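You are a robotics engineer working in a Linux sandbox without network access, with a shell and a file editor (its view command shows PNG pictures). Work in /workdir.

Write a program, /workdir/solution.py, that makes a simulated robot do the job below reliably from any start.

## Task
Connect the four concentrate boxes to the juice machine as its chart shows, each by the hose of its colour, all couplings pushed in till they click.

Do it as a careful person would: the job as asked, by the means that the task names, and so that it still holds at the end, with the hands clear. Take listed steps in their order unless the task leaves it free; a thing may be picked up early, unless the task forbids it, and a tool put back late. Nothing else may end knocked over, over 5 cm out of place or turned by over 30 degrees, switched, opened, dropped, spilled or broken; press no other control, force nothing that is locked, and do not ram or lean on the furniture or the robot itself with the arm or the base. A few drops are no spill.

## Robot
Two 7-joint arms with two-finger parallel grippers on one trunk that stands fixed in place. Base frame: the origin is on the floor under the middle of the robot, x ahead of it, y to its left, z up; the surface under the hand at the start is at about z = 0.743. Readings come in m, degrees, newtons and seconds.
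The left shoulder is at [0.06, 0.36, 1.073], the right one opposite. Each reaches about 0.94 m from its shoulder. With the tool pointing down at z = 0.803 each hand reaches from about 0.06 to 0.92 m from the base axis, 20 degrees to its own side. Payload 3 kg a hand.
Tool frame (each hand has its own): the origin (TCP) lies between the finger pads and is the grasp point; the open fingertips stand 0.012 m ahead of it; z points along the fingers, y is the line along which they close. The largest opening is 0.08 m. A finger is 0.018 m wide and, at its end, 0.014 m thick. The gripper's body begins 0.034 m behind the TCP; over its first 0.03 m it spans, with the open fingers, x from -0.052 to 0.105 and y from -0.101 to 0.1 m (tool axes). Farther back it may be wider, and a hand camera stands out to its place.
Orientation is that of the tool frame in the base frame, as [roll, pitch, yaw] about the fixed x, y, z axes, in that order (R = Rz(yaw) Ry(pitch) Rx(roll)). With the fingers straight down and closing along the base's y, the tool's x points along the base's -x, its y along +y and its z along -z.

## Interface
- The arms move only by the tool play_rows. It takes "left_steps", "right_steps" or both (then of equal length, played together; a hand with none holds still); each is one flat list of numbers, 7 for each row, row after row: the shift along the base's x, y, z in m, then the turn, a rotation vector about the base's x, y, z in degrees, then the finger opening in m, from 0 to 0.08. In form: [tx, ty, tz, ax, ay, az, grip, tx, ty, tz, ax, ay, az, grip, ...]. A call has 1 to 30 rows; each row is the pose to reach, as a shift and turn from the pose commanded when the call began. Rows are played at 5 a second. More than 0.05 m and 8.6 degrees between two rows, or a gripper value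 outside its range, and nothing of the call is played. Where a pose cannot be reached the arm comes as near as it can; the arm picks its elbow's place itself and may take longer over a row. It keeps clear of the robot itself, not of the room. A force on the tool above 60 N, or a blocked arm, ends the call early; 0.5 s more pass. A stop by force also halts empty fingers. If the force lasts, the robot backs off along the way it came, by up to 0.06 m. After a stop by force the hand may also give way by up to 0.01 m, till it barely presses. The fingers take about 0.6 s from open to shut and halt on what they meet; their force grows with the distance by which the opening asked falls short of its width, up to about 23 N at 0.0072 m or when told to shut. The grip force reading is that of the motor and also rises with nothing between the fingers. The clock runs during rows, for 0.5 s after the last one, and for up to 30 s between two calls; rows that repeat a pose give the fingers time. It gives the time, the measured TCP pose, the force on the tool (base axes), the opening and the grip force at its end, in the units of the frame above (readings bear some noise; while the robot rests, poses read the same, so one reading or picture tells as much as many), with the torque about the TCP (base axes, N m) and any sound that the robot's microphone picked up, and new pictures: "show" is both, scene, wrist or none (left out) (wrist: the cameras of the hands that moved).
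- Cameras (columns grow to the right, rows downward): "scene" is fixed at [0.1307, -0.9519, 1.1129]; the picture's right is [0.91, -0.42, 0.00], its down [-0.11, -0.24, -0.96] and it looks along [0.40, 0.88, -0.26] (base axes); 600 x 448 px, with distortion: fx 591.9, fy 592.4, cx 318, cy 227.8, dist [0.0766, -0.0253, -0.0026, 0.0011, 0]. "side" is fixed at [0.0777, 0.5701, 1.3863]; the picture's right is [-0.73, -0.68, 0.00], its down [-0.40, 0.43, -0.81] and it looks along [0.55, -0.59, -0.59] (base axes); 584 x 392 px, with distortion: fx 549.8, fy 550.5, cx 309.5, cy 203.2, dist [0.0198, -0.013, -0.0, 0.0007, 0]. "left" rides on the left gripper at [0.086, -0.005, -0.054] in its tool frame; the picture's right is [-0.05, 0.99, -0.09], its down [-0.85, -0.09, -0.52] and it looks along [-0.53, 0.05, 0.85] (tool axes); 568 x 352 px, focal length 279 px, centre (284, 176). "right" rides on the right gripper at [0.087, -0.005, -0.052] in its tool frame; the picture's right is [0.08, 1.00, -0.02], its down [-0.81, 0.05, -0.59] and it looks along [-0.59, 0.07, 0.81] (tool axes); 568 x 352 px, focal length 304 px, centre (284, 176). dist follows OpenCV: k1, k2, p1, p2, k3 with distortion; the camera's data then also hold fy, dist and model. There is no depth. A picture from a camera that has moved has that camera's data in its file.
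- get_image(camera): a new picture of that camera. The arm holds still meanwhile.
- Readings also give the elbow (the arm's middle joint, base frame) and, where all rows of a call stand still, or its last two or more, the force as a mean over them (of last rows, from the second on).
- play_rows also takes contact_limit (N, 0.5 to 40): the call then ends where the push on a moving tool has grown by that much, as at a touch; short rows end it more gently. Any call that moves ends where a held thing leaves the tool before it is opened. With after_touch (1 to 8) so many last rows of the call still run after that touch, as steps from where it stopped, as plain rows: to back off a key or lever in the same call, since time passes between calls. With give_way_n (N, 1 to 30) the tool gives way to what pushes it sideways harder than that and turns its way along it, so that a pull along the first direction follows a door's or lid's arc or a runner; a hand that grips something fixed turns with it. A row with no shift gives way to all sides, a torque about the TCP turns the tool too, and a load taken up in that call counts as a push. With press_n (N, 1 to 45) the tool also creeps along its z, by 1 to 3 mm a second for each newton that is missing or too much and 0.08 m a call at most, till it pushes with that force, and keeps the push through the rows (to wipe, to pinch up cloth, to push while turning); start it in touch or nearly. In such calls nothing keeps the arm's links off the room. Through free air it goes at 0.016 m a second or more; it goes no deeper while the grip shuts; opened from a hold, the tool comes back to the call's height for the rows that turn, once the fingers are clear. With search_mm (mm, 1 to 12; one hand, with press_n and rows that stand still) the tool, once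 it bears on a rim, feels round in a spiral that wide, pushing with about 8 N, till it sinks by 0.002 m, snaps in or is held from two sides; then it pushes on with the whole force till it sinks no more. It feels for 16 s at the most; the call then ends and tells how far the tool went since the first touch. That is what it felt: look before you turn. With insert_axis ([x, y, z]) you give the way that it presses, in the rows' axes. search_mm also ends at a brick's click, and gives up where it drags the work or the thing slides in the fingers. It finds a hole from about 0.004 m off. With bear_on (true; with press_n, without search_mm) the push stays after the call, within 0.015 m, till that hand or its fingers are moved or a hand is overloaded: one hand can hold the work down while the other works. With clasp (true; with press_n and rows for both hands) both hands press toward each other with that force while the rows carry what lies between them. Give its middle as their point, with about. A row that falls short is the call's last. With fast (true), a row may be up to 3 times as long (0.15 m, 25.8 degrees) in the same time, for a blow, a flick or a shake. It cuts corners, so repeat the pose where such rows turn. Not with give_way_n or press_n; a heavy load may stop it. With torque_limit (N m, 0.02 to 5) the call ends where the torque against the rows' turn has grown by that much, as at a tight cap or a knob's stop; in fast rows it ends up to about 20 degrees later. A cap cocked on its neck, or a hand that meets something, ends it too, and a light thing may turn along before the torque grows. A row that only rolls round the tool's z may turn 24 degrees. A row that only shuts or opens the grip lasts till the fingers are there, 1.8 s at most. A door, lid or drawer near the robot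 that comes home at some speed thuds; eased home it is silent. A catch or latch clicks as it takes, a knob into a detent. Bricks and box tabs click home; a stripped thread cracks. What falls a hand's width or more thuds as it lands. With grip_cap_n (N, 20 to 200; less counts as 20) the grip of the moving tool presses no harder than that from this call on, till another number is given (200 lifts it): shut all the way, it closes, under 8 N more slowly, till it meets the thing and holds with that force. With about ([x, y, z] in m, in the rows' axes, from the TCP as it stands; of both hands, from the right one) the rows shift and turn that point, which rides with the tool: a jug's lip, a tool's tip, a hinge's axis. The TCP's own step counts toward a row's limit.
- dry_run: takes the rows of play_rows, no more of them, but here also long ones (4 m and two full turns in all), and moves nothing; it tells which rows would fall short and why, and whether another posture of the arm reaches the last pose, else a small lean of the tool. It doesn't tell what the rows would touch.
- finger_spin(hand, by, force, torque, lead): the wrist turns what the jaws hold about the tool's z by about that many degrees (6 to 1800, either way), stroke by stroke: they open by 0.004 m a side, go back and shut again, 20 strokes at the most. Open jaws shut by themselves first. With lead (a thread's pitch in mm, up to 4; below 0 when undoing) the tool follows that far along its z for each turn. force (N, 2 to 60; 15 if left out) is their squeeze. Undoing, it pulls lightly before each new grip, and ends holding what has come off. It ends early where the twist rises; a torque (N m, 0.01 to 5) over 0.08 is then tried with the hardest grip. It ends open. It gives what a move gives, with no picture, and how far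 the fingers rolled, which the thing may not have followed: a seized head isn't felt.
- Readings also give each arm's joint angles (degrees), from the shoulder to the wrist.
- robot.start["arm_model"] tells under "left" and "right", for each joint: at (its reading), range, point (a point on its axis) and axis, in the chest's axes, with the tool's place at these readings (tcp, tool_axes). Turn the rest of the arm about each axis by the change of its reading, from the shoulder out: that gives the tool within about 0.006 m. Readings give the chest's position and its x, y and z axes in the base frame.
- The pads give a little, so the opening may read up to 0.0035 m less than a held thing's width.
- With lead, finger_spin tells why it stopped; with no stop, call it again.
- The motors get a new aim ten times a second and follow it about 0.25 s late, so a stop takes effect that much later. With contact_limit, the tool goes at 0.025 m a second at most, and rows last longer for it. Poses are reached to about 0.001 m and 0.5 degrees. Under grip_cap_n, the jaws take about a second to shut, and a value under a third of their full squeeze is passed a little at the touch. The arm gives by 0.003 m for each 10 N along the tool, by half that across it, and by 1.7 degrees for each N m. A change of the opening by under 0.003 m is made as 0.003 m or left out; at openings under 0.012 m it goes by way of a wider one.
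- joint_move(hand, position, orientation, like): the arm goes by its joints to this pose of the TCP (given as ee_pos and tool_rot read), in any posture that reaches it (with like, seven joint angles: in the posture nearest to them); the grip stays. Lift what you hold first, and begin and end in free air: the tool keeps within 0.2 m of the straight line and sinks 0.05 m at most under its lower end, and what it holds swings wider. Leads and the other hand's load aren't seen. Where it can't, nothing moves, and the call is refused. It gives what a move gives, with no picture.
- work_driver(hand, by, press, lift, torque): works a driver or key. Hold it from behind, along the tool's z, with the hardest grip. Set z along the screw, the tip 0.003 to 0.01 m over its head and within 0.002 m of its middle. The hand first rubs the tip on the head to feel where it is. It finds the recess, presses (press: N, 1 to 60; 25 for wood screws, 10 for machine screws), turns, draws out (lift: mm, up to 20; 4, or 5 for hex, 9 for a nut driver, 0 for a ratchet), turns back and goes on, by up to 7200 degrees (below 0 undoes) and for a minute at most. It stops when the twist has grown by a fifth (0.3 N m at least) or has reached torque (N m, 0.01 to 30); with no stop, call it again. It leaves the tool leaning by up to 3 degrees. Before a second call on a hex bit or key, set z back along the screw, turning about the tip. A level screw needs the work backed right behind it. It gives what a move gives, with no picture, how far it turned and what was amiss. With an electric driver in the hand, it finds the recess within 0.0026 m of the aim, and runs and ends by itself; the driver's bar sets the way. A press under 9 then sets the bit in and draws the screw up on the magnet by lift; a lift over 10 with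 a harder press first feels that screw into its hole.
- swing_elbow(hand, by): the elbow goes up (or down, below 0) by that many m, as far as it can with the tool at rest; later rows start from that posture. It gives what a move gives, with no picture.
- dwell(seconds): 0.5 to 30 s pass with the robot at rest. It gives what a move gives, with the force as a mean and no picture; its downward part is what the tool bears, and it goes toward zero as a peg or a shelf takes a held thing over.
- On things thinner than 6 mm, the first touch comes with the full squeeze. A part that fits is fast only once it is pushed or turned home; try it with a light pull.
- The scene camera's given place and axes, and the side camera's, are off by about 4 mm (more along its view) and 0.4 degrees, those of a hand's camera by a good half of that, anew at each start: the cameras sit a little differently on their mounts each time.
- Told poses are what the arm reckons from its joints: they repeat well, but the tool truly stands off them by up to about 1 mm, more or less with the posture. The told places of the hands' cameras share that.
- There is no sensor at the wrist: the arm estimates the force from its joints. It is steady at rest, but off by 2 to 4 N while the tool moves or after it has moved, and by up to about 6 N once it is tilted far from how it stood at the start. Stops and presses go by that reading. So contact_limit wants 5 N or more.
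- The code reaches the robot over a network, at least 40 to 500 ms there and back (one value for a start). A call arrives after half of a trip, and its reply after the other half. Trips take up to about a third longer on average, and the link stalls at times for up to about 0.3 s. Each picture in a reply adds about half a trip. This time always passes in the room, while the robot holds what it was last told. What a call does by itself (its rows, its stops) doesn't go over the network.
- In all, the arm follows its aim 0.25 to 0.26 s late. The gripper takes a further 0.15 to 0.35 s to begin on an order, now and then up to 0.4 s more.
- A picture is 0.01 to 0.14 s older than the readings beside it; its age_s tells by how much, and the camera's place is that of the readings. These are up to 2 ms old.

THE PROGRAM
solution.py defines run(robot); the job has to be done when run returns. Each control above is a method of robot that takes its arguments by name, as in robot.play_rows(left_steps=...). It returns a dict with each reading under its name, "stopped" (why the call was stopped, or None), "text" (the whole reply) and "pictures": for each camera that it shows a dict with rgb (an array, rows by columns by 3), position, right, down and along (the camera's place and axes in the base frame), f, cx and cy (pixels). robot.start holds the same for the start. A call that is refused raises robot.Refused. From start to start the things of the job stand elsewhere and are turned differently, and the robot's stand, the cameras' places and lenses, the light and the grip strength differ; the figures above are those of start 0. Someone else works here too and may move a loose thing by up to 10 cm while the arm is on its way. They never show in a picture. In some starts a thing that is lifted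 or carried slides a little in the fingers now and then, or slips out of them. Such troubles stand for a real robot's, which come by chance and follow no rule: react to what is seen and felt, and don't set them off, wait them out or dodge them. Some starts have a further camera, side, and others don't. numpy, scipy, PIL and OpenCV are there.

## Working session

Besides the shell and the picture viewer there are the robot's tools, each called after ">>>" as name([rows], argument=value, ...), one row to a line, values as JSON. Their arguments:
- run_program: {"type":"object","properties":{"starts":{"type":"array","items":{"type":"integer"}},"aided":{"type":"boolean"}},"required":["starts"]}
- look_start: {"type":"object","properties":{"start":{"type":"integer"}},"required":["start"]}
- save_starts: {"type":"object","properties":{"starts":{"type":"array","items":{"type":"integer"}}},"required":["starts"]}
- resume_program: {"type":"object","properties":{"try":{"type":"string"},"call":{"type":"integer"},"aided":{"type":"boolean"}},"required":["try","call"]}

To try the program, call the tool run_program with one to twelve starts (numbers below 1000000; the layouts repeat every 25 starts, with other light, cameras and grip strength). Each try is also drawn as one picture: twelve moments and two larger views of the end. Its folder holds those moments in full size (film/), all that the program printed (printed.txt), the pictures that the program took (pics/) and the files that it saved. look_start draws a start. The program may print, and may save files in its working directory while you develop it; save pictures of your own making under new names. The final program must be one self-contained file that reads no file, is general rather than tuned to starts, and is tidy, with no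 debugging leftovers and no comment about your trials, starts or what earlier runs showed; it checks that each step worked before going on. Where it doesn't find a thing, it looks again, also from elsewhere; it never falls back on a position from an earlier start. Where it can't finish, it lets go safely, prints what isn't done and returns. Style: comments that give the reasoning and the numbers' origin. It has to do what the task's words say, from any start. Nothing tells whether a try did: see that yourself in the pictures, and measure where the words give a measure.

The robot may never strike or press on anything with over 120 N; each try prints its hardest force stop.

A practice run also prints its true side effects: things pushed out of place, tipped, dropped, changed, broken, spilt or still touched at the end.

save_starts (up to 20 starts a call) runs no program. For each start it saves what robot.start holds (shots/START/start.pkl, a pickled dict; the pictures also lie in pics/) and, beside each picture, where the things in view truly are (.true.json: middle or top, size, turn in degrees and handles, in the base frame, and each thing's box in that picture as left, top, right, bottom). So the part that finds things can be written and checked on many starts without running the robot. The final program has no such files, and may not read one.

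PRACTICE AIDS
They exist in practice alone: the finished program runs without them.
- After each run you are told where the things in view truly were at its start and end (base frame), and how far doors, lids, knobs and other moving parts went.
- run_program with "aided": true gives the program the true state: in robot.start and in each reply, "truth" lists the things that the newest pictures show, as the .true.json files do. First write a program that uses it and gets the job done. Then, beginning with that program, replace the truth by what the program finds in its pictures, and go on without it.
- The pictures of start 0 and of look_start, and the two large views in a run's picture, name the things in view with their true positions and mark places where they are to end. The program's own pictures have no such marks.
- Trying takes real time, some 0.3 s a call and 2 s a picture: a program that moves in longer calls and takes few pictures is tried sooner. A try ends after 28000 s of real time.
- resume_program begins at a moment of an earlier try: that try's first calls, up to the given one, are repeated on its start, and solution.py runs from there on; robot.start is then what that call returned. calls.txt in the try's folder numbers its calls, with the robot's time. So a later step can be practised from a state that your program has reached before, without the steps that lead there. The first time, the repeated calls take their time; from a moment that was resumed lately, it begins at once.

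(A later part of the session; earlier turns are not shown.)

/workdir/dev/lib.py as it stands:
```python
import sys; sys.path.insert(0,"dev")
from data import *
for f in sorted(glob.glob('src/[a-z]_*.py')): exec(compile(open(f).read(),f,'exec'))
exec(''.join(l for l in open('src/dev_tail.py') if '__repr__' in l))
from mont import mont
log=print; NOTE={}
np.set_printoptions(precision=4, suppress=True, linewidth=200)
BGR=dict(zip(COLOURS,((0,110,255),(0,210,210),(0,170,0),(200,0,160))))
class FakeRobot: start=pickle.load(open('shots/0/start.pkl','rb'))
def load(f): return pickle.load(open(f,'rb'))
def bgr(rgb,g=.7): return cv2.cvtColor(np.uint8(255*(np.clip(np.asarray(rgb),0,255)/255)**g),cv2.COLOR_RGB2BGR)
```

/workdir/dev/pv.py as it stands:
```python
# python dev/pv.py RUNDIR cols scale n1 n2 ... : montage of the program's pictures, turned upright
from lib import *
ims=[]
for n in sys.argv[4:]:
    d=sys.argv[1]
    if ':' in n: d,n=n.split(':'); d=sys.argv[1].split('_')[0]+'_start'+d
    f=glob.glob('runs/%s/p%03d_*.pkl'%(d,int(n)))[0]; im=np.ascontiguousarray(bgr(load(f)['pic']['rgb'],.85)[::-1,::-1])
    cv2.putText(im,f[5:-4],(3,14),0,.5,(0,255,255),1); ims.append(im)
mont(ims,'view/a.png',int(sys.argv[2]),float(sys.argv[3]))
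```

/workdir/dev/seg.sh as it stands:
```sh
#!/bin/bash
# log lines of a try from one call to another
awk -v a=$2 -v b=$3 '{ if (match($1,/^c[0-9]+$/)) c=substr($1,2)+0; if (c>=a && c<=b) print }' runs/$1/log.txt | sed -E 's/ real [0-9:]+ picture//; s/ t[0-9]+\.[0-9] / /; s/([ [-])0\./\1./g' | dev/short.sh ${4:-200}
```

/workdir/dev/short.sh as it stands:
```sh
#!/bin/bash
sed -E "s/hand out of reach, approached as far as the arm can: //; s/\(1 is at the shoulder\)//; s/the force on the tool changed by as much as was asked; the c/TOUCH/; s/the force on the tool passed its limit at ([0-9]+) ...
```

>>> run_program(starts=[2023,2025,2026,2027,2028,2029,2030,2031,2032,2033,2035,2036])

```text
start 2023: the program ran to its end; ended at 1167 s after 336 calls; force stops 1, the hardest at 65 N; side effects: none; picture: runs/068_start2023/film.png
truly, at the start (base frame, m): orange hose middle [0.723, 0.042, 0.748]; orange coupling middle [0.752, 0.328, 0.753], turned 137.0 degrees; orange coupling middle [0.713, -0.243, 0.753], turned 165.0 degrees; green hose middle [0.628, -0.096, 0.753]; green coupling middle [0.66, 0.182, 0.753], turned 180.0 degrees; green coupling middle [0.492, -0.332, 0.753], turned -44.0 degrees; purple hose middle [0.637, -0.217, 0.748]; purple coupling middle [0.673, 0.066, 0.753], turned 62.0 degrees; purple coupling middle [0.606, -0.5, 0.753], turned 163.0 degrees; yellow hose middle [0.61, -0.011, 0.749]; yellow coupling middle [0.565, 0.272, 0.753], turned 66.0 degrees; yellow coupling middle [0.645, -0.295, 0.754], turned -87.0 degrees; grape concentrate box middle [0.828, -0.35, 0.839], turned -128.0 degrees; pineapple concentrate box middle [0.835, -0.548, 0.839], turned -117.0 degrees
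truly, at the end (base frame, m): orange hose middle [0.671, 0.069, 0.768]; orange coupling middle [0.79, 0.251, 0.794], turned 26.0 degrees; orange coupling middle [0.794, -0.089, 0.794], turned -127.0 degrees; green hose middle [0.667, -0.055, 0.765]; green coupling middle [0.792, 0.113, 0.794], turned 51.0 degrees; green coupling middle [0.796, -0.205, 0.794], turned 138.0 degrees; purple hose middle [0.685, -0.231, 0.764]; purple coupling middle [0.793, -0.032, 0.793], turned 25.0 degrees; purple coupling middle [0.8, -0.416, 0.794], turned -126.0 degrees; yellow hose middle [0.709, -0.374, 0.782]; yellow coupling middle [0.794, -0.147, 0.794], turned 1.0 degrees; yellow coupling middle [0.803, -0.59, 0.794], turned 137.0 degrees

start 2025: the program ran to its end; ended at 1656 s after 490 calls; force stops 2, the hardest at 60 N; side effects: none; picture: runs/068_start2025/film.png
truly, at the start (base frame, m): orange hose middle [0.599, -0.037, 0.75]; orange coupling middle [0.559, 0.245, 0.752], turned -8.0 degrees; orange coupling middle [0.662, -0.317, 0.752], turned 176.0 degrees; green hose middle [0.582, -0.024, 0.75]; green coupling middle [0.525, 0.256, 0.752], turned 166.0 degrees; green coupling middle [0.678, -0.291, 0.752], turned -65.0 degrees; purple hose middle [0.573, -0.128, 0.747]; purple coupling middle [0.568, 0.156, 0.752], turned 160.0 degrees; purple coupling middle [0.597, -0.409, 0.752], turned -167.0 degrees; yellow hose middle [0.496, -0.23, 0.747]; yellow coupling middle [0.526, 0.047, 0.752], turned -172.0 degrees; yellow coupling middle [0.539, -0.487, 0.752], turned -141.0 degrees; apple concentrate box middle [0.732, 0.131, 0.838], turned -83.0 degrees; orange concentrate box middle [0.746, 0.329, 0.838], turned -46.0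 degrees; grape concentrate box middle [0.778, -0.325, 0.838], turned -93.0 degrees
truly, at the end (base frame, m): orange hose middle [0.599, 0.156, 0.779]; orange coupling middle [0.674, 0.382, 0.793], turned 130.0 degrees; orange coupling middle [0.711, -0.057, 0.793], turned 109.0 degrees; green hose middle [0.567, -0.081, 0.761]; green coupling middle [0.668, 0.099, 0.793], turned 2.0 degrees; green coupling middle [0.72, -0.172, 0.793], turned -127.0 degrees; purple hose middle [0.598, -0.187, 0.767]; purple coupling middle [0.706, 0.001, 0.793], turned 32.0 degrees; purple coupling middle [0.734, -0.342, 0.793], turned -166.0 degrees; yellow hose middle [0.623, -0.325, 0.771]; yellow coupling middle [0.715, -0.114, 0.793], turned -132.0 degrees; yellow coupling middle [0.748, -0.513, 0.793], turned -137.0 degrees

start 2026: the program ran to its end; ended at 1848 s after 510 calls; force stops 0; side effects: none; picture: runs/068_start2026/film.png
truly, at the start (base frame, m): orange hose middle [0.636, -0.13, 0.739]; orange coupling middle [0.621, 0.156, 0.744], turned 166.0 degrees; orange coupling middle [0.627, -0.416, 0.744], turned 106.0 degrees; green hose middle [0.486, -0.181, 0.742]; green coupling middle [0.452, 0.101, 0.744], turned 176.0 degrees; green coupling middle [0.453, -0.462, 0.744], turned -20.0 degrees; purple hose middle [0.643, -0.127, 0.742]; purple coupling middle [0.549, 0.128, 0.744], turned 10.0 degrees; purple coupling middle [0.589, -0.386, 0.744], turned -127.0 degrees; yellow hose middle [0.525, -0.068, 0.739]; yellow coupling middle [0.521, 0.214, 0.744], turned -84.0 degrees; yellow coupling middle [0.456, -0.342, 0.744], turned 135.0 degrees; apple concentrate box middle [0.773, 0.094, 0.83], turned -80.0 degrees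; orange concentrate box middle [0.785, 0.311, 0.83], turned -55.0 degrees; grape concentrate box middle [0.751, -0.346, 0.83], turned -96.0 degrees; pineapple concentrate box middle [0.72, -0.512, 0.83], turned -57.0 degrees
truly, at the end (base frame, m): orange hose middle [0.605, 0.087, 0.756]; orange coupling middle [0.745, 0.25, 0.784], turned -2.0 degrees; orange coupling middle [0.712, -0.084, 0.784], turned -163.0 degrees; green hose middle [0.586, -0.03, 0.765]; green coupling middle [0.731, 0.114, 0.784], turned 85.0 degrees; green coupling middle [0.702, -0.2, 0.785], turned 84.0 degrees; purple hose middle [0.571, -0.186, 0.758]; purple coupling middle [0.718, -0.027, 0.784], turned 83.0 degrees; purple coupling middle [0.673, -0.357, 0.784], turned 152.0 degrees; yellow hose middle [0.561, -0.268, 0.759]; yellow coupling middle [0.707, -0.142, 0.784], turned 7.0 degrees; yellow coupling middle [0.67, -0.451, 0.785], turned -101.0 degrees

start 2027: the program ran to its end; ended at 915 s after 277 calls; force stops 0; side effects: none; picture: runs/068_start2027/film.png
truly, at the start (base frame, m): orange hose middle [0.594, -0.114, 0.74]; orange coupling middle [0.659, 0.157, 0.744], turned -47.0 degrees; orange coupling middle [0.58, -0.399, 0.744], turned 1.0 degrees; green hose middle [0.44, -0.269, 0.74]; green coupling middle [0.46, 0.014, 0.744], turned 98.0 degrees; green coupling middle [0.421, -0.552, 0.744], turned 178.0 degrees; purple hose middle [0.544, -0.283, 0.742]; purple coupling middle [0.564, -0.014, 0.745], turned -72.0 degrees; purple coupling middle [0.509, -0.555, 0.744], turned -160.0 degrees; yellow hose middle [0.492, -0.168, 0.74]; yellow coupling middle [0.509, 0.117, 0.744], turned 142.0 degrees; yellow coupling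 middle [0.474, -0.454, 0.744], turned 167.0 degrees; grape concentrate box middle [0.721, -0.494, 0.83], turned -102.0 degrees; apple concentrate box middle [0.758, 0.029, 0.83], turned -79.0 degrees; pineapple concentrate box middle [0.728, -0.643, 0.83], turned -106.0 degrees
truly, at the end (base frame, m): orange hose middle [0.632, 0.029, 0.758]; orange coupling middle [0.747, 0.236, 0.785], turned -23.0 degrees; orange coupling middle [0.695, -0.197, 0.785], turned -157.0 degrees; green hose middle [0.585, -0.123, 0.759]; green coupling middle [0.725, 0.049, 0.785], turned 20.0 degrees; green coupling middle [0.681, -0.312, 0.785], turned -164.0 degrees; purple hose middle [0.561, -0.303, 0.757]; purple coupling middle [0.701, -0.14, 0.785], turned -39.0 degrees; purple coupling middle [0.662, -0.485, 0.785], turned 179.0 degrees; yellow hose middle [0.554, -0.437, 0.761]; yellow coupling middle [0.689, -0.255, 0.785], turned -2.0 degrees; yellow coupling middle [0.644, -0.64, 0.785], turned -163.0 degrees

start 2028: the program ran to its end; ended at 1132 s after 339 calls; force stops 1, the hardest at 67 N; side effects: none; picture: runs/068_start2028/film.png
truly, at the start (base frame, m): orange hose middle [0.614, -0.063, 0.745]; orange coupling middle [0.576, 0.215, 0.75], turned -165.0 degrees; orange coupling middle [0.616, -0.347, 0.75], turned 134.0 degrees; green hose middle [0.498, -0.21, 0.745]; green coupling middle [0.388, 0.042, 0.75], turned 79.0 degrees; green coupling middle [0.468, -0.473, 0.75], turned -38.0 degrees; purple hose middle [0.549, -0.213, 0.745]; purple coupling middle [0.495, 0.067, 0.75], turned 142.0 degrees; purple coupling middle [0.572, -0.498, 0.75], turned 146.0 degrees; yellow hose middle [0.644, -0.011, 0.745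]; yellow coupling middle [0.584, 0.26, 0.75], turned -153.0 degrees; yellow coupling middle [0.66, -0.294, 0.75], turned 179.0 degrees; apple concentrate box middle [0.747, 0.147, 0.836], turned -86.0 degrees; grape concentrate box middle [0.778, -0.308, 0.836], turned -85.0 degrees; orange concentrate box middle [0.777, 0.296, 0.836], turned -91.0 degrees
truly, at the end (base frame, m): orange hose middle [0.579, 0.106, 0.764]; orange coupling middle [0.691, 0.295, 0.791], turned 52.0 degrees; orange coupling middle [0.706, -0.065, 0.79], turned 156.0 degrees; green hose middle [0.578, -0.026, 0.765]; green coupling middle [0.697, 0.139, 0.79], turned 43.0 degrees; green coupling middle [0.71, -0.182, 0.791], turned 144.0 degrees; purple hose middle [0.57, -0.174, 0.767]; purple coupling middle [0.703, -0.008, 0.79], turned 41.0 degrees; purple coupling middle [0.696, -0.318, 0.79], turned -178.0 degrees; yellow hose middle [0.608, -0.325, 0.765]; yellow coupling middle [0.708, -0.124, 0.79], turned -89.0 degrees; yellow coupling middle [0.726, -0.521, 0.79], turned -87.0 degrees

start 2029: the program ran to its end; ended at 1069 s after 336 calls; force stops 0; side effects: none; picture: runs/068_start2029/film.png
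truly, at the start (base frame, m): orange hose middle [0.542, 0.113, 0.746]; orange coupling middle [0.492, 0.395, 0.75], turned -176.0 degrees; orange coupling middle [0.558, -0.172, 0.75], turned 73.0 degrees; green hose middle [0.387, 0.025, 0.746]; green coupling middle [0.404, 0.309, 0.75], turned 30.0 degrees; green coupling middle [0.44, -0.249, 0.75], turned -174.0 degrees; purple hose middle [0.506, 0.015, 0.746]; purple coupling middle [0.484, 0.3, 0.75], turned 138.0 degrees; purple coupling middle [0.558, -0.263, 0.75], turned -174.0 degrees; yellow hose middle [0.588, 0.055, 0.746]; yellow coupling middle [0.549, 0.338, 0.75], turned 176.0 degrees; yellow coupling middle [0.666, -0.215, 0.75], turned -147.0 degrees; apple concentrate box middle [0.705, 0.347, 0.836], turned -72.0 degrees; grape concentrate box middle [0.727, -0.109, 0.836], turned -104.0 degrees; orange concentrate box middle [0.641, 0.52, 0.836], turned -71.0 degrees; pineapple concentrate box middle [0.749, -0.284, 0.836], turned -118.0 degrees
truly, at the end (base frame, m): orange hose middle [0.518, 0.314, 0.766]; orange coupling middle [0.608, 0.52, 0.791], turned -84.0 degrees; orange coupling middle [0.652, 0.14, 0.791], turned -84.0 degrees; green hose middle [0.521, 0.169, 0.766]; green coupling middle [0.629, 0.352, 0.791], turned 29.0 degrees; green coupling middle [0.664, 0.024, 0.791], turned -112.0 degrees; purple hose middle [0.54, 0.013, 0.761]; purple coupling middle [0.645, 0.197, 0.791], turned -23.0 degrees; purple coupling middle [0.682, -0.134, 0.791], turned 171.0 degrees; yellow hose middle [0.573, -0.126, 0.767]; yellow coupling middle [0.658, 0.082, 0.791], turned 98.0 degrees; yellow coupling middle [0.7, -0.319, 0.791], turned 92.0 degrees

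start 2030: the program ran to its end; ended at 1078 s after 307 calls; force stops 0; side effects: none; picture: runs/068_start2030/film.png
truly, at the start (base frame, m): orange hose middle [0.644, 0.0, 0.75]; orange coupling middle [0.64, 0.286, 0.755], turned 31.0 degrees; orange coupling middle [0.684, -0.28, 0.755], turned 177.0 degrees; green hose middle [0.454, -0.083, 0.75]; green coupling middle [0.507, 0.195, 0.755], turned 102.0 degrees; green coupling middle [0.477, -0.358, 0.755], turned -169.0 degrees; purple hose middle [0.558, -0.216, 0.75]; purple coupling middle [0.549, 0.07, 0.755], turned 70.0 degrees; purple coupling middle [0.57, -0.501, 0.755], turned 158.0 degrees; yellow hose middle [0.596, -0.113, 0.75]; yellow coupling middle [0.569, 0.172, 0.755], turned 7.0 degrees; yellow coupling middle [0.628, -0.397, 0.755], turned -179.0 degrees; apple concentrate box middle [0.752, 0.106, 0.841], turned -97.0 degrees; orange concentrate box middle [0.791, 0.267, 0.841], turned -66.0 degrees; grape concentrate box middle [0.78, -0.358, 0.841], turned -90.0 degrees; pineapple concentrate box middle [0.741, -0.54, 0.841], turned -41.0 degrees
truly, at the end (base frame, m): orange hose middle [0.627, 0.105, 0.768]; orange coupling middle [0.745, 0.294, 0.795], turned -7.0 degrees; orange coupling middle [0.733, -0.087, 0.795], turned -147.0 degrees; green hose middle [0.591, -0.059, 0.769]; green coupling middle [0.715, 0.103, 0.795], turned -21.0 degrees; green coupling middle [0.729, -0.204, 0.796], turned 109.0 degrees; purple hose middle [0.602, -0.193, 0.769]; purple coupling middle [0.735, -0.03, 0.795], turned 2.0 degrees; purple coupling middle [0.725, -0.35, 0.795], turned -164.0 degrees; yellow hose middle [0.624, -0.349, 0.768]; yellow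 coupling middle [0.732, -0.145, 0.796], turned -85.0 degrees; yellow coupling middle [0.719, -0.553, 0.795], turned -111.0 degrees

start 2031: the program ran to its end; ended at 1380 s after 398 calls; force stops 0; side effects: none; picture: runs/068_start2031/film.png
truly, at the start (base frame, m): orange hose middle [0.613, -0.057, 0.749]; orange coupling middle [0.613, 0.229, 0.753], turned 173.0 degrees; orange coupling middle [0.613, -0.343, 0.753], turned 141.0 degrees; green hose middle [0.484, -0.097, 0.751]; green coupling middle [0.419, 0.172, 0.753], turned -13.0 degrees; green coupling middle [0.481, -0.381, 0.753], turned 149.0 degrees; purple hose middle [0.626, -0.135, 0.751]; purple coupling middle [0.689, 0.143, 0.753], turned 163.0 degrees; purple coupling middle [0.58, -0.416, 0.753], turned 6.0 degrees; yellow hose middle [0.496, 0.003, 0.75]; yellow coupling middle [0.507, 0.282, 0.753], turned 3.0 degrees; yellow coupling middle [0.532, -0.265, 0.754], turned -65.0 degrees; apple concentrate box middle [0.746, 0.27, 0.839], turned -64.0 degrees; orange concentrate box middle [0.753, 0.471, 0.839], turned -29.0 degrees; grape concentrate box middle [0.746, -0.248, 0.839], turned -99.0 degrees
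truly, at the end (base frame, m): orange hose middle [0.61, 0.239, 0.767]; orange coupling middle [0.711, 0.443, 0.794], turned -4.0 degrees; orange coupling middle [0.711, 0.026, 0.794], turned -90.0 degrees; green hose middle [0.601, 0.1, 0.771]; green coupling middle [0.712, 0.302, 0.794], turned -26.0 degrees; green coupling middle [0.712, -0.09, 0.794], turned -155.0 degrees; purple hose middle [0.59, -0.078, 0.766]; purple coupling middle [0.711, 0.084, 0.794], turned -90.0 degrees; purple coupling middle [0.709, -0.251, 0.794], turned 156.0 degrees; yellow hose middle [0.598, -0.227, 0.771]; yellow coupling middle [0.711, -0.032, 0.794], turned 89.0 degrees; yellow coupling middle [0.711, -0.417, 0.794], turned 92.0 degrees

start 2032: the program ran to its end; ended at 911 s after 274 calls; force stops 0; side effects: none; picture: runs/068_start2032/film.png
truly, at the start (base frame, m): orange hose middle [0.607, 0.101, 0.749]; orange coupling middle [0.514, 0.356, 0.75], turned -136.0 degrees; orange coupling middle [0.675, -0.168, 0.75], turned -63.0 degrees; green hose middle [0.442, 0.011, 0.745]; green coupling middle [0.396, 0.293, 0.75], turned 91.0 degrees; green coupling middle [0.488, -0.271, 0.75], turned 173.0 degrees; purple hose middle [0.632, -0.028, 0.745]; purple coupling middle [0.565, 0.25, 0.75], turned 124.0 degrees; purple coupling middle [0.698, -0.306, 0.75], turned -117.0 degrees; yellow hose middle [0.55, -0.083, 0.745]; yellow coupling middle [0.478, 0.18, 0.75], turned -157.0 degrees; yellow coupling middle [0.524, -0.363, 0.75], turned 162.0 degrees; apple concentrate box middle [0.713, 0.198, 0.835], turned -75.0 degrees; pineapple concentrate box middle [0.795, -0.415, 0.835], turned -77.0 degrees; grape concentrate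 box middle [0.83, -0.254, 0.835], turned -90.0 degrees; orange concentrate box middle [0.751, 0.382, 0.835], turned -91.0 degrees
truly, at the end (base frame, m): orange hose middle [0.575, 0.132, 0.764]; orange coupling middle [0.682, 0.318, 0.79], turned 77.0 degrees; orange coupling middle [0.718, -0.007, 0.79], turned 115.0 degrees; green hose middle [0.584, 0.017, 0.768]; green coupling middle [0.697, 0.194, 0.79], turned -72.0 degrees; green coupling middle [0.73, -0.123, 0.79], turned -127.0 degrees; purple hose middle [0.599, -0.12, 0.761]; purple coupling middle [0.712, 0.051, 0.791], turned -112.0 degrees; purple coupling middle [0.742, -0.26, 0.791], turned 83.0 degrees; yellow hose middle [0.623, -0.26, 0.766]; yellow coupling middle [0.724, -0.065, 0.791], turned -152.0 degrees; yellow coupling middle [0.761, -0.419, 0.79], turned -141.0 degrees

start 2033: the program ran to its end; ended at 1370 s after 434 calls; force stops 1, the hardest at 60 N; side effects: ju apple a on the floor; ju apple b on the floor; picture: runs/068_start2033/film.png
truly, at the start (base frame, m): orange hose middle [0.583, 0.082, 0.746]; orange coupling middle [0.55, 0.365, 0.749], turned 10.0 degrees; orange coupling middle [0.665, -0.191, 0.749], turned -170.0 degrees; green hose middle [0.418, -0.08, 0.745]; green coupling middle [0.492, 0.184, 0.749], turned -128.0 degrees; green coupling middle [0.469, -0.35, 0.749], turned -165.0 degrees; purple hose middle [0.58, -0.037, 0.746]; purple coupling middle [0.519, 0.231, 0.749], turned 57.0 degrees; purple coupling middle [0.676, -0.288, 0.749], turned -139.0 degrees; yellow hose middle [0.452, -0.015, 0.744]; yellow coupling middle [0.439, 0.268, 0.749], turned 175.0 degrees; yellow coupling middle [0.525, -0.281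, 0.749], turned -159.0 degrees; apple concentrate box middle [0.767, 0.237, 0.835], turned -85.0 degrees; orange concentrate box middle [0.726, 0.445, 0.835], turned -144.0 degrees; grape concentrate box middle [0.76, -0.205, 0.835], turned -81.0 degrees; pineapple concentrate box middle [0.737, -0.433, 0.835], turned -165.0 degrees
truly, at the end (base frame, m): orange hose middle [0.588, 0.154, 0.759]; orange coupling middle [0.685, 0.344, 0.79], turned 96.0 degrees; orange coupling middle [0.713, 0.051, 0.789], turned 156.0 degrees; green hose middle [0.343, 0.435, 0.008]; green coupling middle [0.14, 0.347, 0.009], turned 144.0 degrees; green coupling middle [0.446, 0.272, 0.009], turned 171.0 degrees; purple hose middle [0.58, -0.067, 0.762]; purple coupling middle [0.71, 0.109, 0.79], turned 40.0 degrees; purple coupling middle [0.704, -0.209, 0.789], turned 177.0 degrees; yellow hose middle [0.633, -0.232, 0.778]; yellow coupling middle [0.715, -0.007, 0.79], turned -96.0 degrees; yellow coupling middle [0.735, -0.448, 0.79], turned -130.0 degrees
Stopped: no further coupling can be found and reached.
Not done: the green hose isn't connected to the machine.
Not done: the green hose isn't connected to the box.

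start 2035: the program ran to its end; ended at 1134 s after 356 calls; force stops 0; side effects: none; picture: runs/068_start2035/film.png
truly, at the start (base frame, m): orange hose middle [0.608, 0.103, 0.74]; orange coupling middle [0.632, 0.384, 0.744], turned -23.0 degrees; orange coupling middle [0.619, -0.184, 0.744], turned -13.0 degrees; green hose middle [0.459, -0.04, 0.741]; green coupling middle [0.423, 0.242, 0.744], turned 171.0 degrees; green coupling middle [0.512, -0.317, 0.744], turned -169.0 degrees; purple hose middle [0.558, 0.089, 0.74]; purple coupling middle [0.526, 0.363, 0.744], turned -170.0 degrees; purple coupling middle [0.534, -0.193, 0.744], turned 179.0 degrees; yellow hose middle [0.452, 0.054, 0.742]; yellow coupling middle [0.468, 0.338, 0.744], turned 144.0 degrees; yellow coupling middle [0.452, -0.229, 0.745], turned -45.0 degrees; pineapple concentrate box middle [0.705, -0.342, 0.83], turned -72.0 degrees; grape concentrate box middle [0.765, -0.178, 0.83], turned -71.0 degrees; apple concentrate box middle [0.724, 0.262, 0.83], turned -88.0 degrees; orange concentrate box middle [0.738, 0.445, 0.83], turned -98.0 degrees
truly, at the end (base frame, m): orange hose middle [0.553, 0.262, 0.757]; orange coupling middle [0.647, 0.457, 0.785], turned 21.0 degrees; orange coupling middle [0.677, 0.077, 0.785], turned -116.0 degrees; green hose middle [0.56, 0.078, 0.761]; green coupling middle [0.664, 0.272, 0.785], turned 104.0 degrees; green coupling middle [0.686, -0.039, 0.785], turned -161.0 degrees; purple hose middle [0.548, -0.034, 0.754]; purple coupling middle [0.674, 0.135, 0.785], turned -1.0 degrees; purple coupling middle [0.675, -0.177, 0.785], turned 177.0 degrees; yellow hose middle [0.569, -0.168, 0.761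]; yellow coupling middle [0.682, 0.019, 0.784], turned -85.0 degrees; yellow coupling middle [0.705, -0.321, 0.785], turned 124.0 degrees

start 2036: the program ran to its end; ended at 1059 s after 323 calls; force stops 10, the hardest at 67 N; side effects: ju grape box tipped; ju grape box was pushed out of place; picture: runs/068_start2036/film.png
truly, at the start (base frame, m): orange hose middle [0.647, 0.016, 0.75]; orange coupling middle [0.617, 0.298, 0.755], turned -175.0 degrees; orange coupling middle [0.702, -0.259, 0.755], turned -163.0 degrees; green hose middle [0.467, -0.146, 0.749]; green coupling middle [0.542, 0.119, 0.755], turned -29.0 degrees; green coupling middle [0.53, -0.401, 0.755], turned -138.0 degrees; purple hose middle [0.603, -0.112, 0.75]; purple coupling middle [0.613, 0.172, 0.755], turned 5.0 degrees; purple coupling middle [0.623, -0.398, 0.755], turned 38.0 degrees; yellow hose middle [0.564, 0.033, 0.75]; yellow coupling middle [0.519, 0.313, 0.755], turned -177.0 degrees; yellow coupling middle [0.601, -0.249, 0.755], turned -169.0 degrees; orange concentrate box middle [0.787, 0.34, 0.841], turned -95.0 degrees; apple concentrate box middle [0.804, 0.18, 0.841], turned -72.0 degrees; grape concentrate box middle [0.848, -0.239, 0.841], turned -90.0 degrees; pineapple concentrate box middle [0.825, -0.446, 0.841], turned -81.0 degrees
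truly, at the end (base frame, m): orange hose middle [0.639, 0.162, 0.773]; orange coupling middle [0.755, 0.339, 0.795], turned -89.0 degrees; orange coupling middle [0.775, 0.006, 0.796], turned -88.0 degrees; green hose middle [0.467, -0.146, 0.749]; green coupling middle [0.542, 0.119, 0.755], turned 150.0 degrees; green coupling middle [0.53, -0.401, 0.755], turned -138.0 degrees; purple hose middle [0.825, -0.119, 0.777]; purple coupling middle [0.774, 0.063, 0.795], turned -31.0 degrees; purple coupling middle [1.02, -0.261, 0.798], turned -106.0 degrees; yellow hose middle [0.662, -0.244, 0.768]; yellow coupling middle [0.776, -0.052, 0.796], turned 118.0 degrees; yellow coupling middle [0.779, -0.429, 0.795], turned 178.0 degrees
Stopped: the four boxes can't be made out.
Not done: the green hose isn't connected to the machine.
Not done: the green hose isn't connected to the box.
Not done: the purple hose isn't connected to the box.
```

```bash
cd /workdir && dev/sum.sh 068 | grep -A1 -E 'start(2025|2026|2031|2033|2036)'
```

```text
== runs/068_start2025 real 08:44:57 real 09:20:47  untwist 4 reach 0
Po Py Pg Pp | c55 gb Rfree | c73 gb R - - - + | c100 gm Rrake | c116 gm Rfree | c133 gm R - - - + | c158 pb R - + | c182 pm Lrake TAKE! | c199 pm Lfree | c216 pm R - - - - - - - - regrip - NONE! | c267 pm Rfree | c286 pm R - - - + | c312 ob L - OVER326! - - OVER328! - regrip NONE! | c354 ob L - - + | c380 om L raised5 - - - - NONE! | c412 om L raised5 - + | c435 yb R - - - + | c461 ym R raised5 - +
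== runs/068_start2026 real 08:44:21 real 09:22:55  untwist 7 reach 0
Po Py Po Py Pg Pp | c73 ob Lrake | c89 ob Lfree | c106 ob L - - - + | c133 om Rrake | c149 om Rrake | c165 om L raised4 NONE! | c193 om R raised5 - - - - + | c220 pb Rfree | c238 pb R - - - + | c265 pm R raised5 - - - - NONE! | c297 pm L raised5 - - - + | c322 yb Rfree | c339 yb R - - - + | c365 ym R raised5 - - - + | c390 gb R - - + | c417 gm R raised5 NONE! Py | c450 gm R raised4 NONE! Pp | c480 gm R - - - +
--
== runs/068_start2031 real 08:44:21 real 09:11:41  untwist 5 reach 1
Po Pp Po Py hooked Pg Py | c85 pb R + | c109 pm Lrake | c125 pm L raised5 - + | c148 ob L + | c172 om L raised5 NONE! | c194 om L raised7 - - - - - regrip NONE! | c234 om Lfree | c251 om R - - + | c275 gb Lfree | c292 gb L - + | c317 gm L raised5 - + | c341 yb R elbow reach352! - + | c367 ym R raised6 - - +
--
== runs/068_start2033 real 08:45:35 real 09:15:44  untwist 3 reach 0
Po Py Po Py Po Pp hooked | c94 pb Rfree | c111 ob L + | c135 om R + | c157 pb R + | c181 pm R TAKE! | c198 pm Lfree | c216 pm L raised4 - - - - - - regrip - - OVER242! + | c257 yb R + | c280 ym R raised5 + | c303 gb Lfree | c322 gb Lfree | c342 gb Lfree | c359 gb Lfree | c378 gm Lrake TAKE! slip393! slip393! | c395 none | c401 none | c408 none | c414 none | c420 none | c426 none | c432 none
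--
== runs/068_start2036 real 08:45:36 real 09:03:03  untwist 5 reach 0
Po Py OVER14! OVER19! OVER23! OVER25! Po OVER37! OVER40! Po Pp Pg Po Po Pg Pg Pg OVER114! OVER115! Pg OVER126! Pg | c149 ob Lfree | c166 ob L - + | c191 om R - + | c214 pb R - + | c239 pm R raised5 - + | c263 yb R - + | c288 ym R OVER299! - + unseen {purple/box}
```

```bash
cd /workdir && dev/seg.sh 068_start2036 286 312 150 | grep -v '^coupl\|depth\| l \['; grep '^boxes' runs/068_start2036/log.txt | sed -n '1p;9,14p'; dev/seg.sh 068_start2036 224 231 150
```

```text
 c286 r [-.2809 -.2651 .4364] 0 -7 -0 F [.1,-.2,2.3] g .08 J -13 -2 84 8 
 c287 p050_left
 c288 p051_right
 filled .96* .94* .00 .91* .00 .00 .89* .86*
NEXT yellow/machine right (-.227 .044 .0155 h75 t30)
 c289 r [-.2347 .0153 .25 ] 75 -0 0 F [.7,.8,.4] g .08 J -4 1 55 -42 
 c290 p052_right
closer yellow/machine ['0.89 -.225 .064 78']
GRIP right (-.227 .052 .0155 h78 t30)
 c291 r [-.2338 .0231 .2497] 78 0 -0 F [1.0,-.4,.4] g .0345 J -3 1 54 -45 
 c292 r [-.2279 .0527 .041 ] 78 30 -0 F [1.6,-.1,2.5] g .0345 J 32 30 4 -81 {cl11} 
 c293 r [-.2275 .0519 .0152] 78 30 -0 F [1.7,1.2,3.1] g .0345 J 32 28 2 -83 {cl7} 
 c294 r [-.2273 .0519 .0152] 78 30 -0 F [1.9,1.2,3.1] g .0172 J 32 28 2 -82 
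 c295 r [-.0811 -.0285 .0858] 0 15 0 F [.6,-.3,-1.0] g .0172 J -22 18 28 14 {cl11} 
 c296 r [-.0588 -.0282 .0717] -0 30 0 F [.4,-1.3,.6] g .0172 J -25 18 8 18 {cl11} 
 c297 r [-.0579 -.0291 .0572] 0 30 0 F [1.8,-1.5,1.2] g .0172 J -24 18 7 18 {cl11} 
 c298 r [-.0346 -.0288 .0563] 0 30 -0 F [.5,-1.2,.0] g .0172 J -24 18 10 18 {cl7} TOUCH 
 c299 r [-.0329 -.0287 .0577] 1 29 -1 F [2.0,-1.6,.9] g .0172 J -25 17 12 18 {pr18,se6} OVER60 ['went: [.0014,-.0001,.0011]','heard: thud']
 c300 r [-.0292 -.0287 .0566] 0 31 -0 F [-2.4,-1.6,1.0] g .0172 J -25 18 10 18 ['heard: snap']
plug yellow/machine CLICK
 c301 r [-.0292 -.0289 .0565] 0 31 -0 F [4.5,.3,-.4] g .0172 J -24 18 9 18 
 c302 r [-.0292 -.0289 .0565] 0 31 -0 F [.2,-1.7,.6] g .0342 J -24 18 9 18 
 c303 r [-.0712 -.029 .0871] 0 30 0 F [2.2,-1.5,1.5] g .0342 J -26 17 7 18 {cl11} 
 c304 r [-.0712 -.029 .0869] 0 30 0 F [2.2,-1.4,1.8] g .0342 J -26 17 7 18 
 c305 r [-.1156 -.0294 .13 ] 0 -0 -0 F [-.7,-.6,-.2] g .0342 J -20 16 50 15 {cl11} 
 c306 r [-.1169 -.0287 .1304] -20 -0 0 F [.9,.0,.1] g .0797 J -24 20 50 33 {cl11} 
 c307 r [-.117 -.0289 .1302] -0 -0 0 F [.6,-.4,.2] g .0797 J -20 17 50 15 {cl11} 
 c308 r [-.1202 -.0293 .3098] -0 -0 0 F [1.2,.9,-.8] g .0797 J -24 11 69 18 {cl7} 
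 c309 r [-.2811 -.2642 .4374] 0 -7 -0 F [-.1,.7,.9] g .0797 J -31 -7 85 13 
 untwist right [-31.2 -7. ]
 c310 r [-.2814 -.265 .4366] 0 -7 -0 F [.5,.3,.0] g .0797 J 1 1 84 5 
 c311 p053_left
 c312 p054_right
 filled .95* .93* .97* .90* .00 .00 .93* .00*
NOTE unseen {purple/box}
boxes 0.92 h79 0.005 0.363 -6 | 0.93 h131 0.018 0.203 17 | 0.95 h323 0.050 -0.218 -1 | 0.92 h101 0.022 -0.425 8
boxes 0.91 h79 0.064 0.363 -1 | 0.92 h131 0.016 0.208 14 | 0.94 h323 0.051 -0.218 -1 | 0.92 h100 0.070 -0.414 -4
boxes 0.92 h79 0.066 0.362 -1 | 0.92 h132 0.037 0.219 1 | 0.94 h323 0.051 -0.218 -1 | 0.92 h100 0.069 -0.414 -4
boxes 0.92 h79 0.066 0.362 -1 | 0.92 h134 0.046 0.219 1 | 0.94 h323 0.050 -0.219 -1 | 0.92 h100 0.069 -0.415 -4
boxes 0.91 h79 0.066 0.362 -1 | 0.93 h134 0.047 0.219 1 | 0.94 h323 0.050 -0.218 -1 | 0.93 h100 0.069 -0.414 -4
boxes 0.91 h78 0.070 0.363 -1 | 0.91 h134 0.051 0.218 1 | 0.92 h101 0.073 -0.417 -5
boxes 0.91 h78 0.068 0.363 -1 | 0.92 h133 0.049 0.219 1 | 0.92 h101 0.073 -0.417 -5
 c224 r [-.0893 -.2158 .0714] -1 30 -0 F [1.0,-2.6,1.8] g .0172 J -11 7 -6 7 {cl11} 
 c225 r [-.0877 -.2161 .0576] -1 30 -0 F [-.2,-.6,.5] g .0172 J -11 7 -7 7 {cl11} 
 c226 r [-.0595 -.2151 .0562] -0 30 -0 F [-.1,2.1,.2] g .0172 J -10 7 -4 7 {cl7} TOUCH 
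 c227 r [-.058 -.2158 .0559] 0 30 -1 F [-8.0,6.4,5.6] g .0172 J -11 7 -4 7 {pr18,se6} ['went: [.0015,-.0007,-.0003]']
 depth [ .0149 .0008 -.0006] False slack .0071
 c228 r [-.0543 -.215 .0557] -2 30 -0 F [.7,3.7,.7] g .0172 J -11 7 -4 8 ['heard: snap']
 depth [ .0186 .0017 -.0008] True slack .0000
plug purple/box CLICK
 c229 r [-.0543 -.215 .0557] -2 31 -0 F [3.0,3.4,.4] g .0172 J -11 7 -4 8 
 c230 r [-.0543 -.215 .0557] -2 31 0 F [.0,-1.4,.4] g .0342 J -11 7 -4 8 
 c231 r [-.0964 -.217 .0855] -2 30 -0 F [2.4,-1.3,-.1] g .0342 J -14 8 -5 8 {cl11} 
```

```bash
cd /workdir && python - <<'EOF'
import cv2,glob,numpy as np
im=cv2.imread('/workdir/runs/068_start2036/film.png')[600:]; cv2.imwrite('/workdir/view/a.png',im)
EOF
```

```text
(no output)
```

View /workdir/view/a.png

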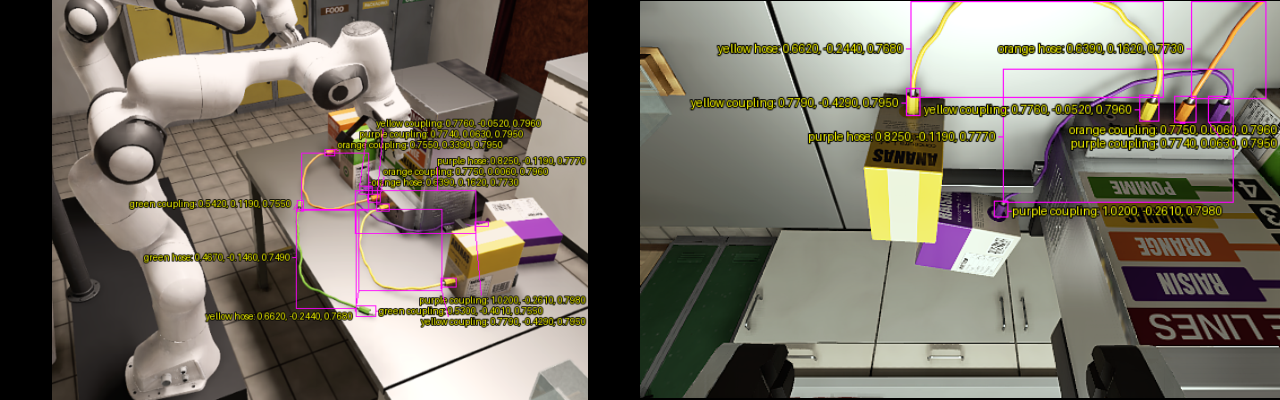

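```bash
cd /workdir && for d in 026_start406 037_start406 046_start720 052_start711 062_start2007 064_start2022; do echo "== $d"; grep -E "thud|passed its limit" runs/$d/log.txt | tail -4 | sed -E 's/ t[0-9]+\.[0-9] / /; s/([ [-])0\./\1./g' | dev/short.sh 190; done; cat dev/t31.py | head -30
```

```text
== 026_start406
== 037_start406
 c111 r [-.0188 -.2531 .0566] -1 31 -0 F [1.0,-.4,2.7] g .0177 J -13 5 -10 12 OVER60 ['heard: snap','IN 9 -7']
== 046_start720
 c274 r [-.1491 -.3618 .0984] -54 -0 -1 F [-.1,.2,-1.3] g .0171 J -18 16 41 47 {cl11} OVER156['IN 12 -8']
 c317 r [-.0212 -.4635 .0552] 10 32 0 F [.0,-1.2,2.3] g .0171 J 13 3 3 -24 OVER69 ['heard: snap','IN 7 -7']
== 052_start711
 c141 r [-.0467 -.2187 .0567] 1 29 -0 F [-3.1,-.4,-1.0] g .0175 J -8 -15 -1 25 OVER60 ['IN 10 -7']
 c212 r [-.0215 -.4196 .0559] -3 30 0 F [-3.4,2.6,.0] g .0175 J 2 26 -1 -28 OVER60 ['heard: snap','IN 10 -7']
== 062_start2007
 c14 l [-.0513 .2275 .111 ] -15 42 0 F [-5.2,-.3,-.1] g .04 J -49 -39 -29 63 {cl34} OVER60 
 c205 r [-.0441 .0868 .0608] 0 30 -0 F [-1.2,-3.1,-1.2] g .0176 J -24 5 9 33 {cl7} TOUCH ['the right upper arm leant on something,up to 78 N','heard: pop,thud,thud,thud,thud']
 c206 r [-.0402 .0883 .0682] -0 30 1 F [-6.7,-1.2,.9] g .0172 J -23 5 9 32 {pr18,se6} ['went: [.0011,.0013,.0074]','heard: thud']
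 c366 r [-.0275 -.3842 .0563] 1 30 -0 F [-.8,-1.8,-4.4] g .0172 J 9 39 -1 -50 OVER64 ['heard: snap']
== 064_start2022
 c342 l [-.1135 -.0156 .1354] -15 6 -5 F [8.8,-8.0,-7.5] g .0213 J 1 2 36 22 OVER72 
 c342 r [-.2706 -.2481 .4863] 0 17 0 F [-2.1,-.3,.5] g .0801 J 2 0 67 7 OVER72 
 c346 l [-.115 -.0097 .1471] -16 8 -7 F [5.9,-6.4,-7.8] g .0202 J 2 3 32 20 OVER75 
 c346 r [-.2864 -.2203 .5296] -0 17 0 F [1.9,-1.9,.2] g .0801 J -3 -7 74 17 OVER75 
# pose of the inner boxes (machine frame) late in each aided try, and just before big jumps
from lib import *
import re
ev={'026_start406':145,'037_start406':206,'046_start720':269,'052_start711':None}
for d in sorted(sum((glob.glob('runs/%s_*'%r) for r in sys.argv[1:]),[])):
    out={}
    for l in open(d+'/log.txt'):
        m=re.search(r'c(\d+) real \S+ picture (p\d+_\w+)',l)
        if not m: continue
        if ev.get(d[5:]) and int(m[1])>ev[d[5:]]: break
        try: p=load(f'{d}/{m[2]}.pkl')
        except Exception: continue
        if not p['note'].get('machine'): continue
        fr=Frame(*p['note']['machine'])
        for t in p['truth'] or []:
            if t['name'][:5] in('grape','apple') and t['tilt']<3:
                c=fr.local(t['centre']); h=wrap(t['yaw']+90-fr.heading); s=np.sign(c[1])
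                k=Frame(c,h).world([.08,-s*.0525,0])
                out[t['name'][:5]]='c%s corner %.3f %.3f h%d'%(m[1],k[0],k[1],h)
    print(d[5:],'EVENT' if d[5:] in ev else '     ',out.get('grape'),'|',out.get('apple'))
```

```bash
cd /workdir && S=.0031 python dev/top.py 068_start2033 6 14 3; dev/seg.sh 068_start2033 300 393 150 | grep -E '^(NEXT|GRIP|couplings green|take| hold| rake)|thud'
```

```text
couplings green ['0.80 -.038 -.068 -15','0.46 -.352 -.022 135','0.46 -.122 -.054 -180']
 hold 3.05 + 31.16 at 24 skew 0 of 56
 hold 3.05 + 28.08 at 24 skew 0 of 56
NEXT green/box left (-.344 -.043 .0132 h14 t5) -> (-.134 .177 .0132 h-50 t5)
 hold 3.05 + 33.27 at 24 skew 0 of 56
 hold 3.05 + 29.64 at 24 skew 0 of 56
GRIP left (-.345 -.041 .0132 h-6 t5) -> (-.135 .179 .0132 h-71 t5)
couplings green ['0.75 -.028 -.050 -30','0.51 -.172 -.002 -180','0.49 -.132 -.010 -180']
 hold 2.80 + 17.62 at 22 skew 0 of 56
 hold 2.80 + 12.00 at 22 skew 0 of 56
NEXT green/box left (-.345 .019 .0132 h-6 t5) -> (-.150 .239 .0132 h-66 t5)
GRIP left (-.345 .019 .0132 h-6 t5) -> (-.150 .239 .0132 h-66 t5)
couplings green ['0.74 -.034 -.042 -15','0.48 -.252 .016 -180','0.47 -.210 .008 -180']
 hold 5.75 + 21.56 at 24 skew 0 of 56
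 hold 5.75 + 18.54 at 24 skew 0 of 56
NEXT green/box left (-.334 .027 .0132 h-9 t5) -> (-.139 .247 .0132 h-67 t5)
 hold 3.55 + 22.78 at 28 skew 0 of 56
 hold 3.55 + 21.88 at 28 skew 0 of 56
 hold 4.00 + 20.10 at 26 skew 0 of 56
GRIP left (-.313 .023 .0132 h-9 t5) -> (-.103 -.097 .0132 h42 t5)
couplings green ['0.85 -.054 -.094 -15','0.49 -.296 -.072 0','0.46 -.170 -.072 -180']
 hold 3.55 + 20.41 at 28 skew 0 of 56
 hold 3.55 + 18.89 at 28 skew 0 of 56
 hold 4.70 + 14.20 at 26 skew 0 of 56
NEXT green/box left (-.339 -.075 .0132 h18 t5) -> (-.129 .145 .0132 h-50 t5)
 hold 3.55 + 22.26 at 28 skew 0 of 56
 hold 3.55 + 20.15 at 28 skew 0 of 56
GRIP left (-.322 -.073 .0132 h4 t5) -> (-.157 .147 .0132 h-57 t5)
couplings green ['0.62 -.022 .284 -15','0.53 -.112 .306 -90','0.52 -.346 .042 135']
 rake 7.80 left (-.087 .305 .0159 h30 t25) rake -> (-.257 .305 .0159 h30 t25)
NEXT green/machine left (-.087 .305 .0159 h30 t25) rake -> (-.257 .305 .0159 h30 t25)
GRIP left (-.087 .305 .0159 h30 t25) rake -> (-.257 .305 .0159 h30 t25)
take failed
 c393 l [-.2801 .2752 .4367] -0 -7 -0 F [.3,-.1,-1.8] g .0797 J 23 12 86 1 ['heard: thud']
 c393 r [-.2806 -.2656 .4362] -0 -7 0 F [.2,-.5,-1.5] g .0799 J 1 2 84 10 ['heard: thud']
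```

View /workdir/view/a.png

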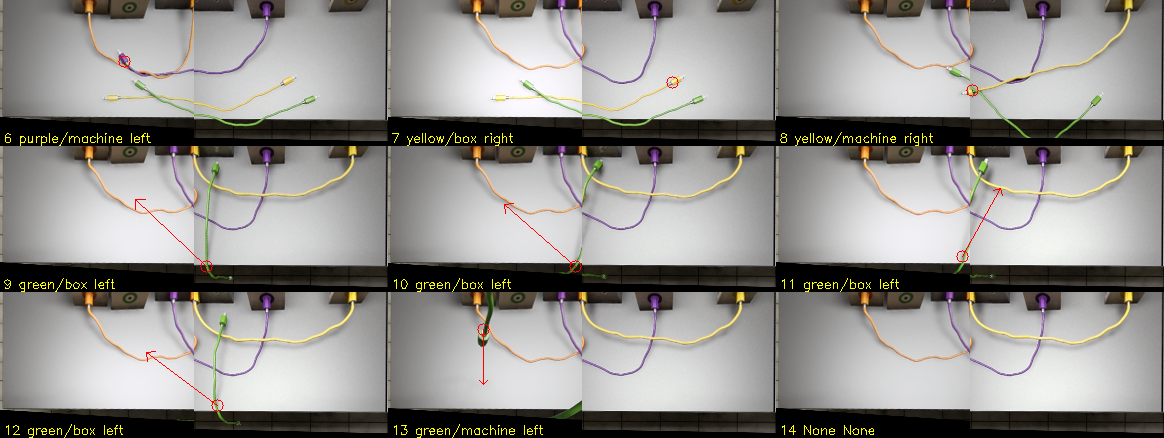

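```bash
cd /workdir && dev/seg.sh 068_start2033 306 319 120 | grep ' l \['; echo;  dev/seg.sh 068_start2033 326 336 120 | grep ' l \['; echo; dev/seg.sh 068_start2033 346 353 120 | grep ' l \['; echo; dev/seg.sh 068_start2033 363 376 120 | grep ' l \['; n=$(dev/seg.sh 068_start2033 377 377 | grep -oE 'p0[0-9]+' | tr -d p); m=$(dev/seg.sh 068_start2033 305 305 | grep -oE 'p0[0-9]+' | tr -d p); python dev/pv.py 068_start2033 2 .8 $((10#$m)) $((10#$n))
```

```text
 c306 l [-.3499 -.0416 .2498] -6 0 -0 F [1.0,.4,1.4] g .0344 J 17 0 48 47 
 c307 l [-.3451 -.0409 .0387] -6 5 -0 F [.8,1.2,1.6] g .0344 J 3 -17 15 62 {cl11} 
 c308 l [-.3441 -.041 .0123] -6 5 -0 F [.5,1.7,1.4] g .0344 J 0 -19 12 64 {cl7} 
 c309 l [-.3443 -.0412 .0123] -6 5 -0 F [.5,1.6,1.4] g .0056 J 0 -19 12 64 
 c310 l [-.1764 .1411 .1337] -59 0 0 F [.0,.4,-.9] g .0056 J 10 -4 32 -29 {cl11} 
 c311 l [-.1362 .1837 .1332] -71 0 0 F [.0,-.7,1.0] g .0056 J 10 -5 34 -47 {cl11} 
 c312 l [-.1345 .1788 .0388] -72 5 -0 F [.6,.5,.8] g .0056 J 11 -4 19 -50 {cl11} 
 c313 l [-.134 .178 .0192] -72 5 -0 F [2.0,.7,2.1] g .0056 J 10 -5 17 -50 {cl7} TOUCH 
 c314 l [-.134 .1782 .0188] -72 5 -0 F [.4,.5,2.9] g .0056 J 10 -5 17 -50 {cl7} TOUCH 
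 c315 l [-.1347 .1786 .0183] -72 5 0 F [-.8,1.2,.2] g .0346 J 9 -5 16 -49 
 c316 l [-.1564 .1831 .1293] -72 0 -0 F [.6,.4,-1.9] g .0346 J 10 -4 32 -47 {cl11} 
 c317 l [-.1561 .183 .1306] -92 -0 0 F [.0,.7,.3] g .0799 J 13 -7 32 -65 {cl11} 
 c318 l [-.1561 .1832 .1306] -72 -0 0 F [.2,.9,-.1] g .0799 J 10 -5 32 -46 {cl11} 
 c319 l [-.156 .1827 .3101] -72 -0 0 F [-.4,.6,-1.0] g .0799 J 12 0 57 -51 {cl7} 

 c326 l [-.3459 .0195 .0382] -6 5 -0 F [.8,2.4,1.8] g .0338 J 18 -42 14 76 {cl11} 
 c327 l [-.345 .0175 .0138] -6 5 0 F [-.7,.8,1.5] g .0338 J 13 -47 12 81 {cl7} 
 c328 l [-.345 .0175 .0138] -6 5 0 F [-.7,.8,1.6] g .0058 J 13 -47 12 81 
 c329 l [-.1658 .229 .1328] -62 -0 0 F [1.3,-.5,.5] g .0058 J 34 -15 32 -35 {cl11} 
 c330 l [-.1524 .2436 .1324] -66 -0 -0 F [-1.5,-.5,-1.1] g .0058 J 34 -16 33 -40 {cl11} 
 c331 l [-.1502 .239 .0387] -66 5 0 F [-.1,.6,1.3] g .0058 J 24 -26 17 -34 {cl11} 
 c332 l [-.1498 .2384 .0201] -66 5 -0 F [1.1,.2,3.1] g .0058 J 22 -27 15 -33 {cl7} TOUCH 
 c333 l [-.15 .2385 .0197] -66 5 -0 F [1.5,.9,3.4] g .0058 J 22 -27 15 -33 {cl7} TOUCH 
 c334 l [-.1502 .2382 .0192] -66 5 -0 F [.8,.8,3.8] g .0331 J 22 -27 15 -33 
 c335 l [-.1571 .2431 .1299] -66 0 -0 F [.2,.8,-1.5] g .0337 J 32 -14 32 -41 {cl11} 
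 c336 l [-.1579 .2427 .1298] -86 -0 0 F [1.2,.9,.3] g .0799 J 35 -17 32 -58 {cl11} 

 c346 l [-.3127 .0223 .0384] -9 5 0 F [.8,.6,2.2] g .034 J 10 -30 14 61 {cl11} 
 c347 l [-.3123 .0228 .0136] -9 5 -0 F [.6,1.3,2.3] g .034 J 6 -33 10 64 {cl7} 
 c348 l [-.3123 .0227 .0137] -9 5 -0 F [.5,1.1,2.4] g .0056 J 6 -33 10 64 
 c349 l [-.1068 -.1007 .1326] 43 -0 -0 F [-1.1,1.9,-.1] g .0056 J 12 -10 52 89 {cl11} 
 c350 l [-.1021 -.0982 .0388] 43 5 -0 F [-.4,1.8,1.1] g .0056 J 7 -14 44 93 {cl11} 
 c351 l [-.1015 -.0972 .0194] 43 5 0 F [.9,1.8,2.9] g .0056 J 7 -16 44 94 {cl7} TOUCH 
 c352 l [-.1025 -.097 .0188] 43 5 -0 F [1.9,2.6,7.4] g .0056 J 7 -16 43 94 {cl7} 
 c353 l [-.102 -.097 .0197] 43 5 -0 F [.7,1.2,1.3] g .0335 J 7 -16 43 94 

 c363 l [-.3209 -.0733 .0373] 4 5 -0 F [-.1,.7,.7] g .0338 J 15 -31 23 82 {cl11} 
 c364 l [-.3216 -.0729 .0134] 5 5 0 F [.8,1.3,-.2] g .0338 J 12 -33 21 84 {cl7} 
 c365 l [-.3216 -.0729 .0133] 5 5 0 F [.8,1.2,-.5] g .0058 J 12 -33 21 84 
 c366 l [-.1817 .1206 .1329] -49 0 -0 F [.6,-.7,-.5] g .0058 J 30 -15 34 -9 {cl11} 
 c367 l [-.1592 .1513 .1332] -57 0 -0 F [-1.2,-1.6,-.3] g .0058 J 30 -16 35 -22 {cl11} 
 c368 l [-.1569 .1464 .0388] -58 5 0 F [-.5,.1,1.2] g .0058 J 21 -26 18 -16 {cl11} 
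 c369 l [-.156 .1465 .0191] -58 5 0 F [-.3,-.6,1.8] g .0058 J 19 -27 16 -14 {cl7} TOUCH 
 c370 l [-.1562 .1465 .0191] -58 5 0 F [.5,.4,2.3] g .0058 J 19 -27 16 -14 {cl7} TOUCH 
 c371 l [-.1558 .1468 .0188] -58 5 0 F [.8,1.7,2.6] g .0333 J 19 -27 16 -14 
 c372 l [-.1589 .1513 .1295] -58 0 -0 F [.3,.4,-2.1] g .0337 J 29 -15 34 -22 {cl11} 
 c373 l [-.1587 .1511 .1305] -78 -0 0 F [1.2,1.5,.0] g .0799 J 30 -18 34 -40 {cl11} 
 c374 l [-.1586 .1513 .1302] -58 -0 0 F [-.8,1.7,-.4] g .0799 J 27 -15 34 -22 {cl11} 
 c375 l [-.1587 .1507 .3095] -58 -0 -0 F [.9,1.1,-2.5] g .0799 J 31 0 58 -34 {cl7} 
 c376 l [-.2813 .2751 .4371] 0 -7 0 F [.9,.4,-.6] g .0799 J 24 13 86 1 
```

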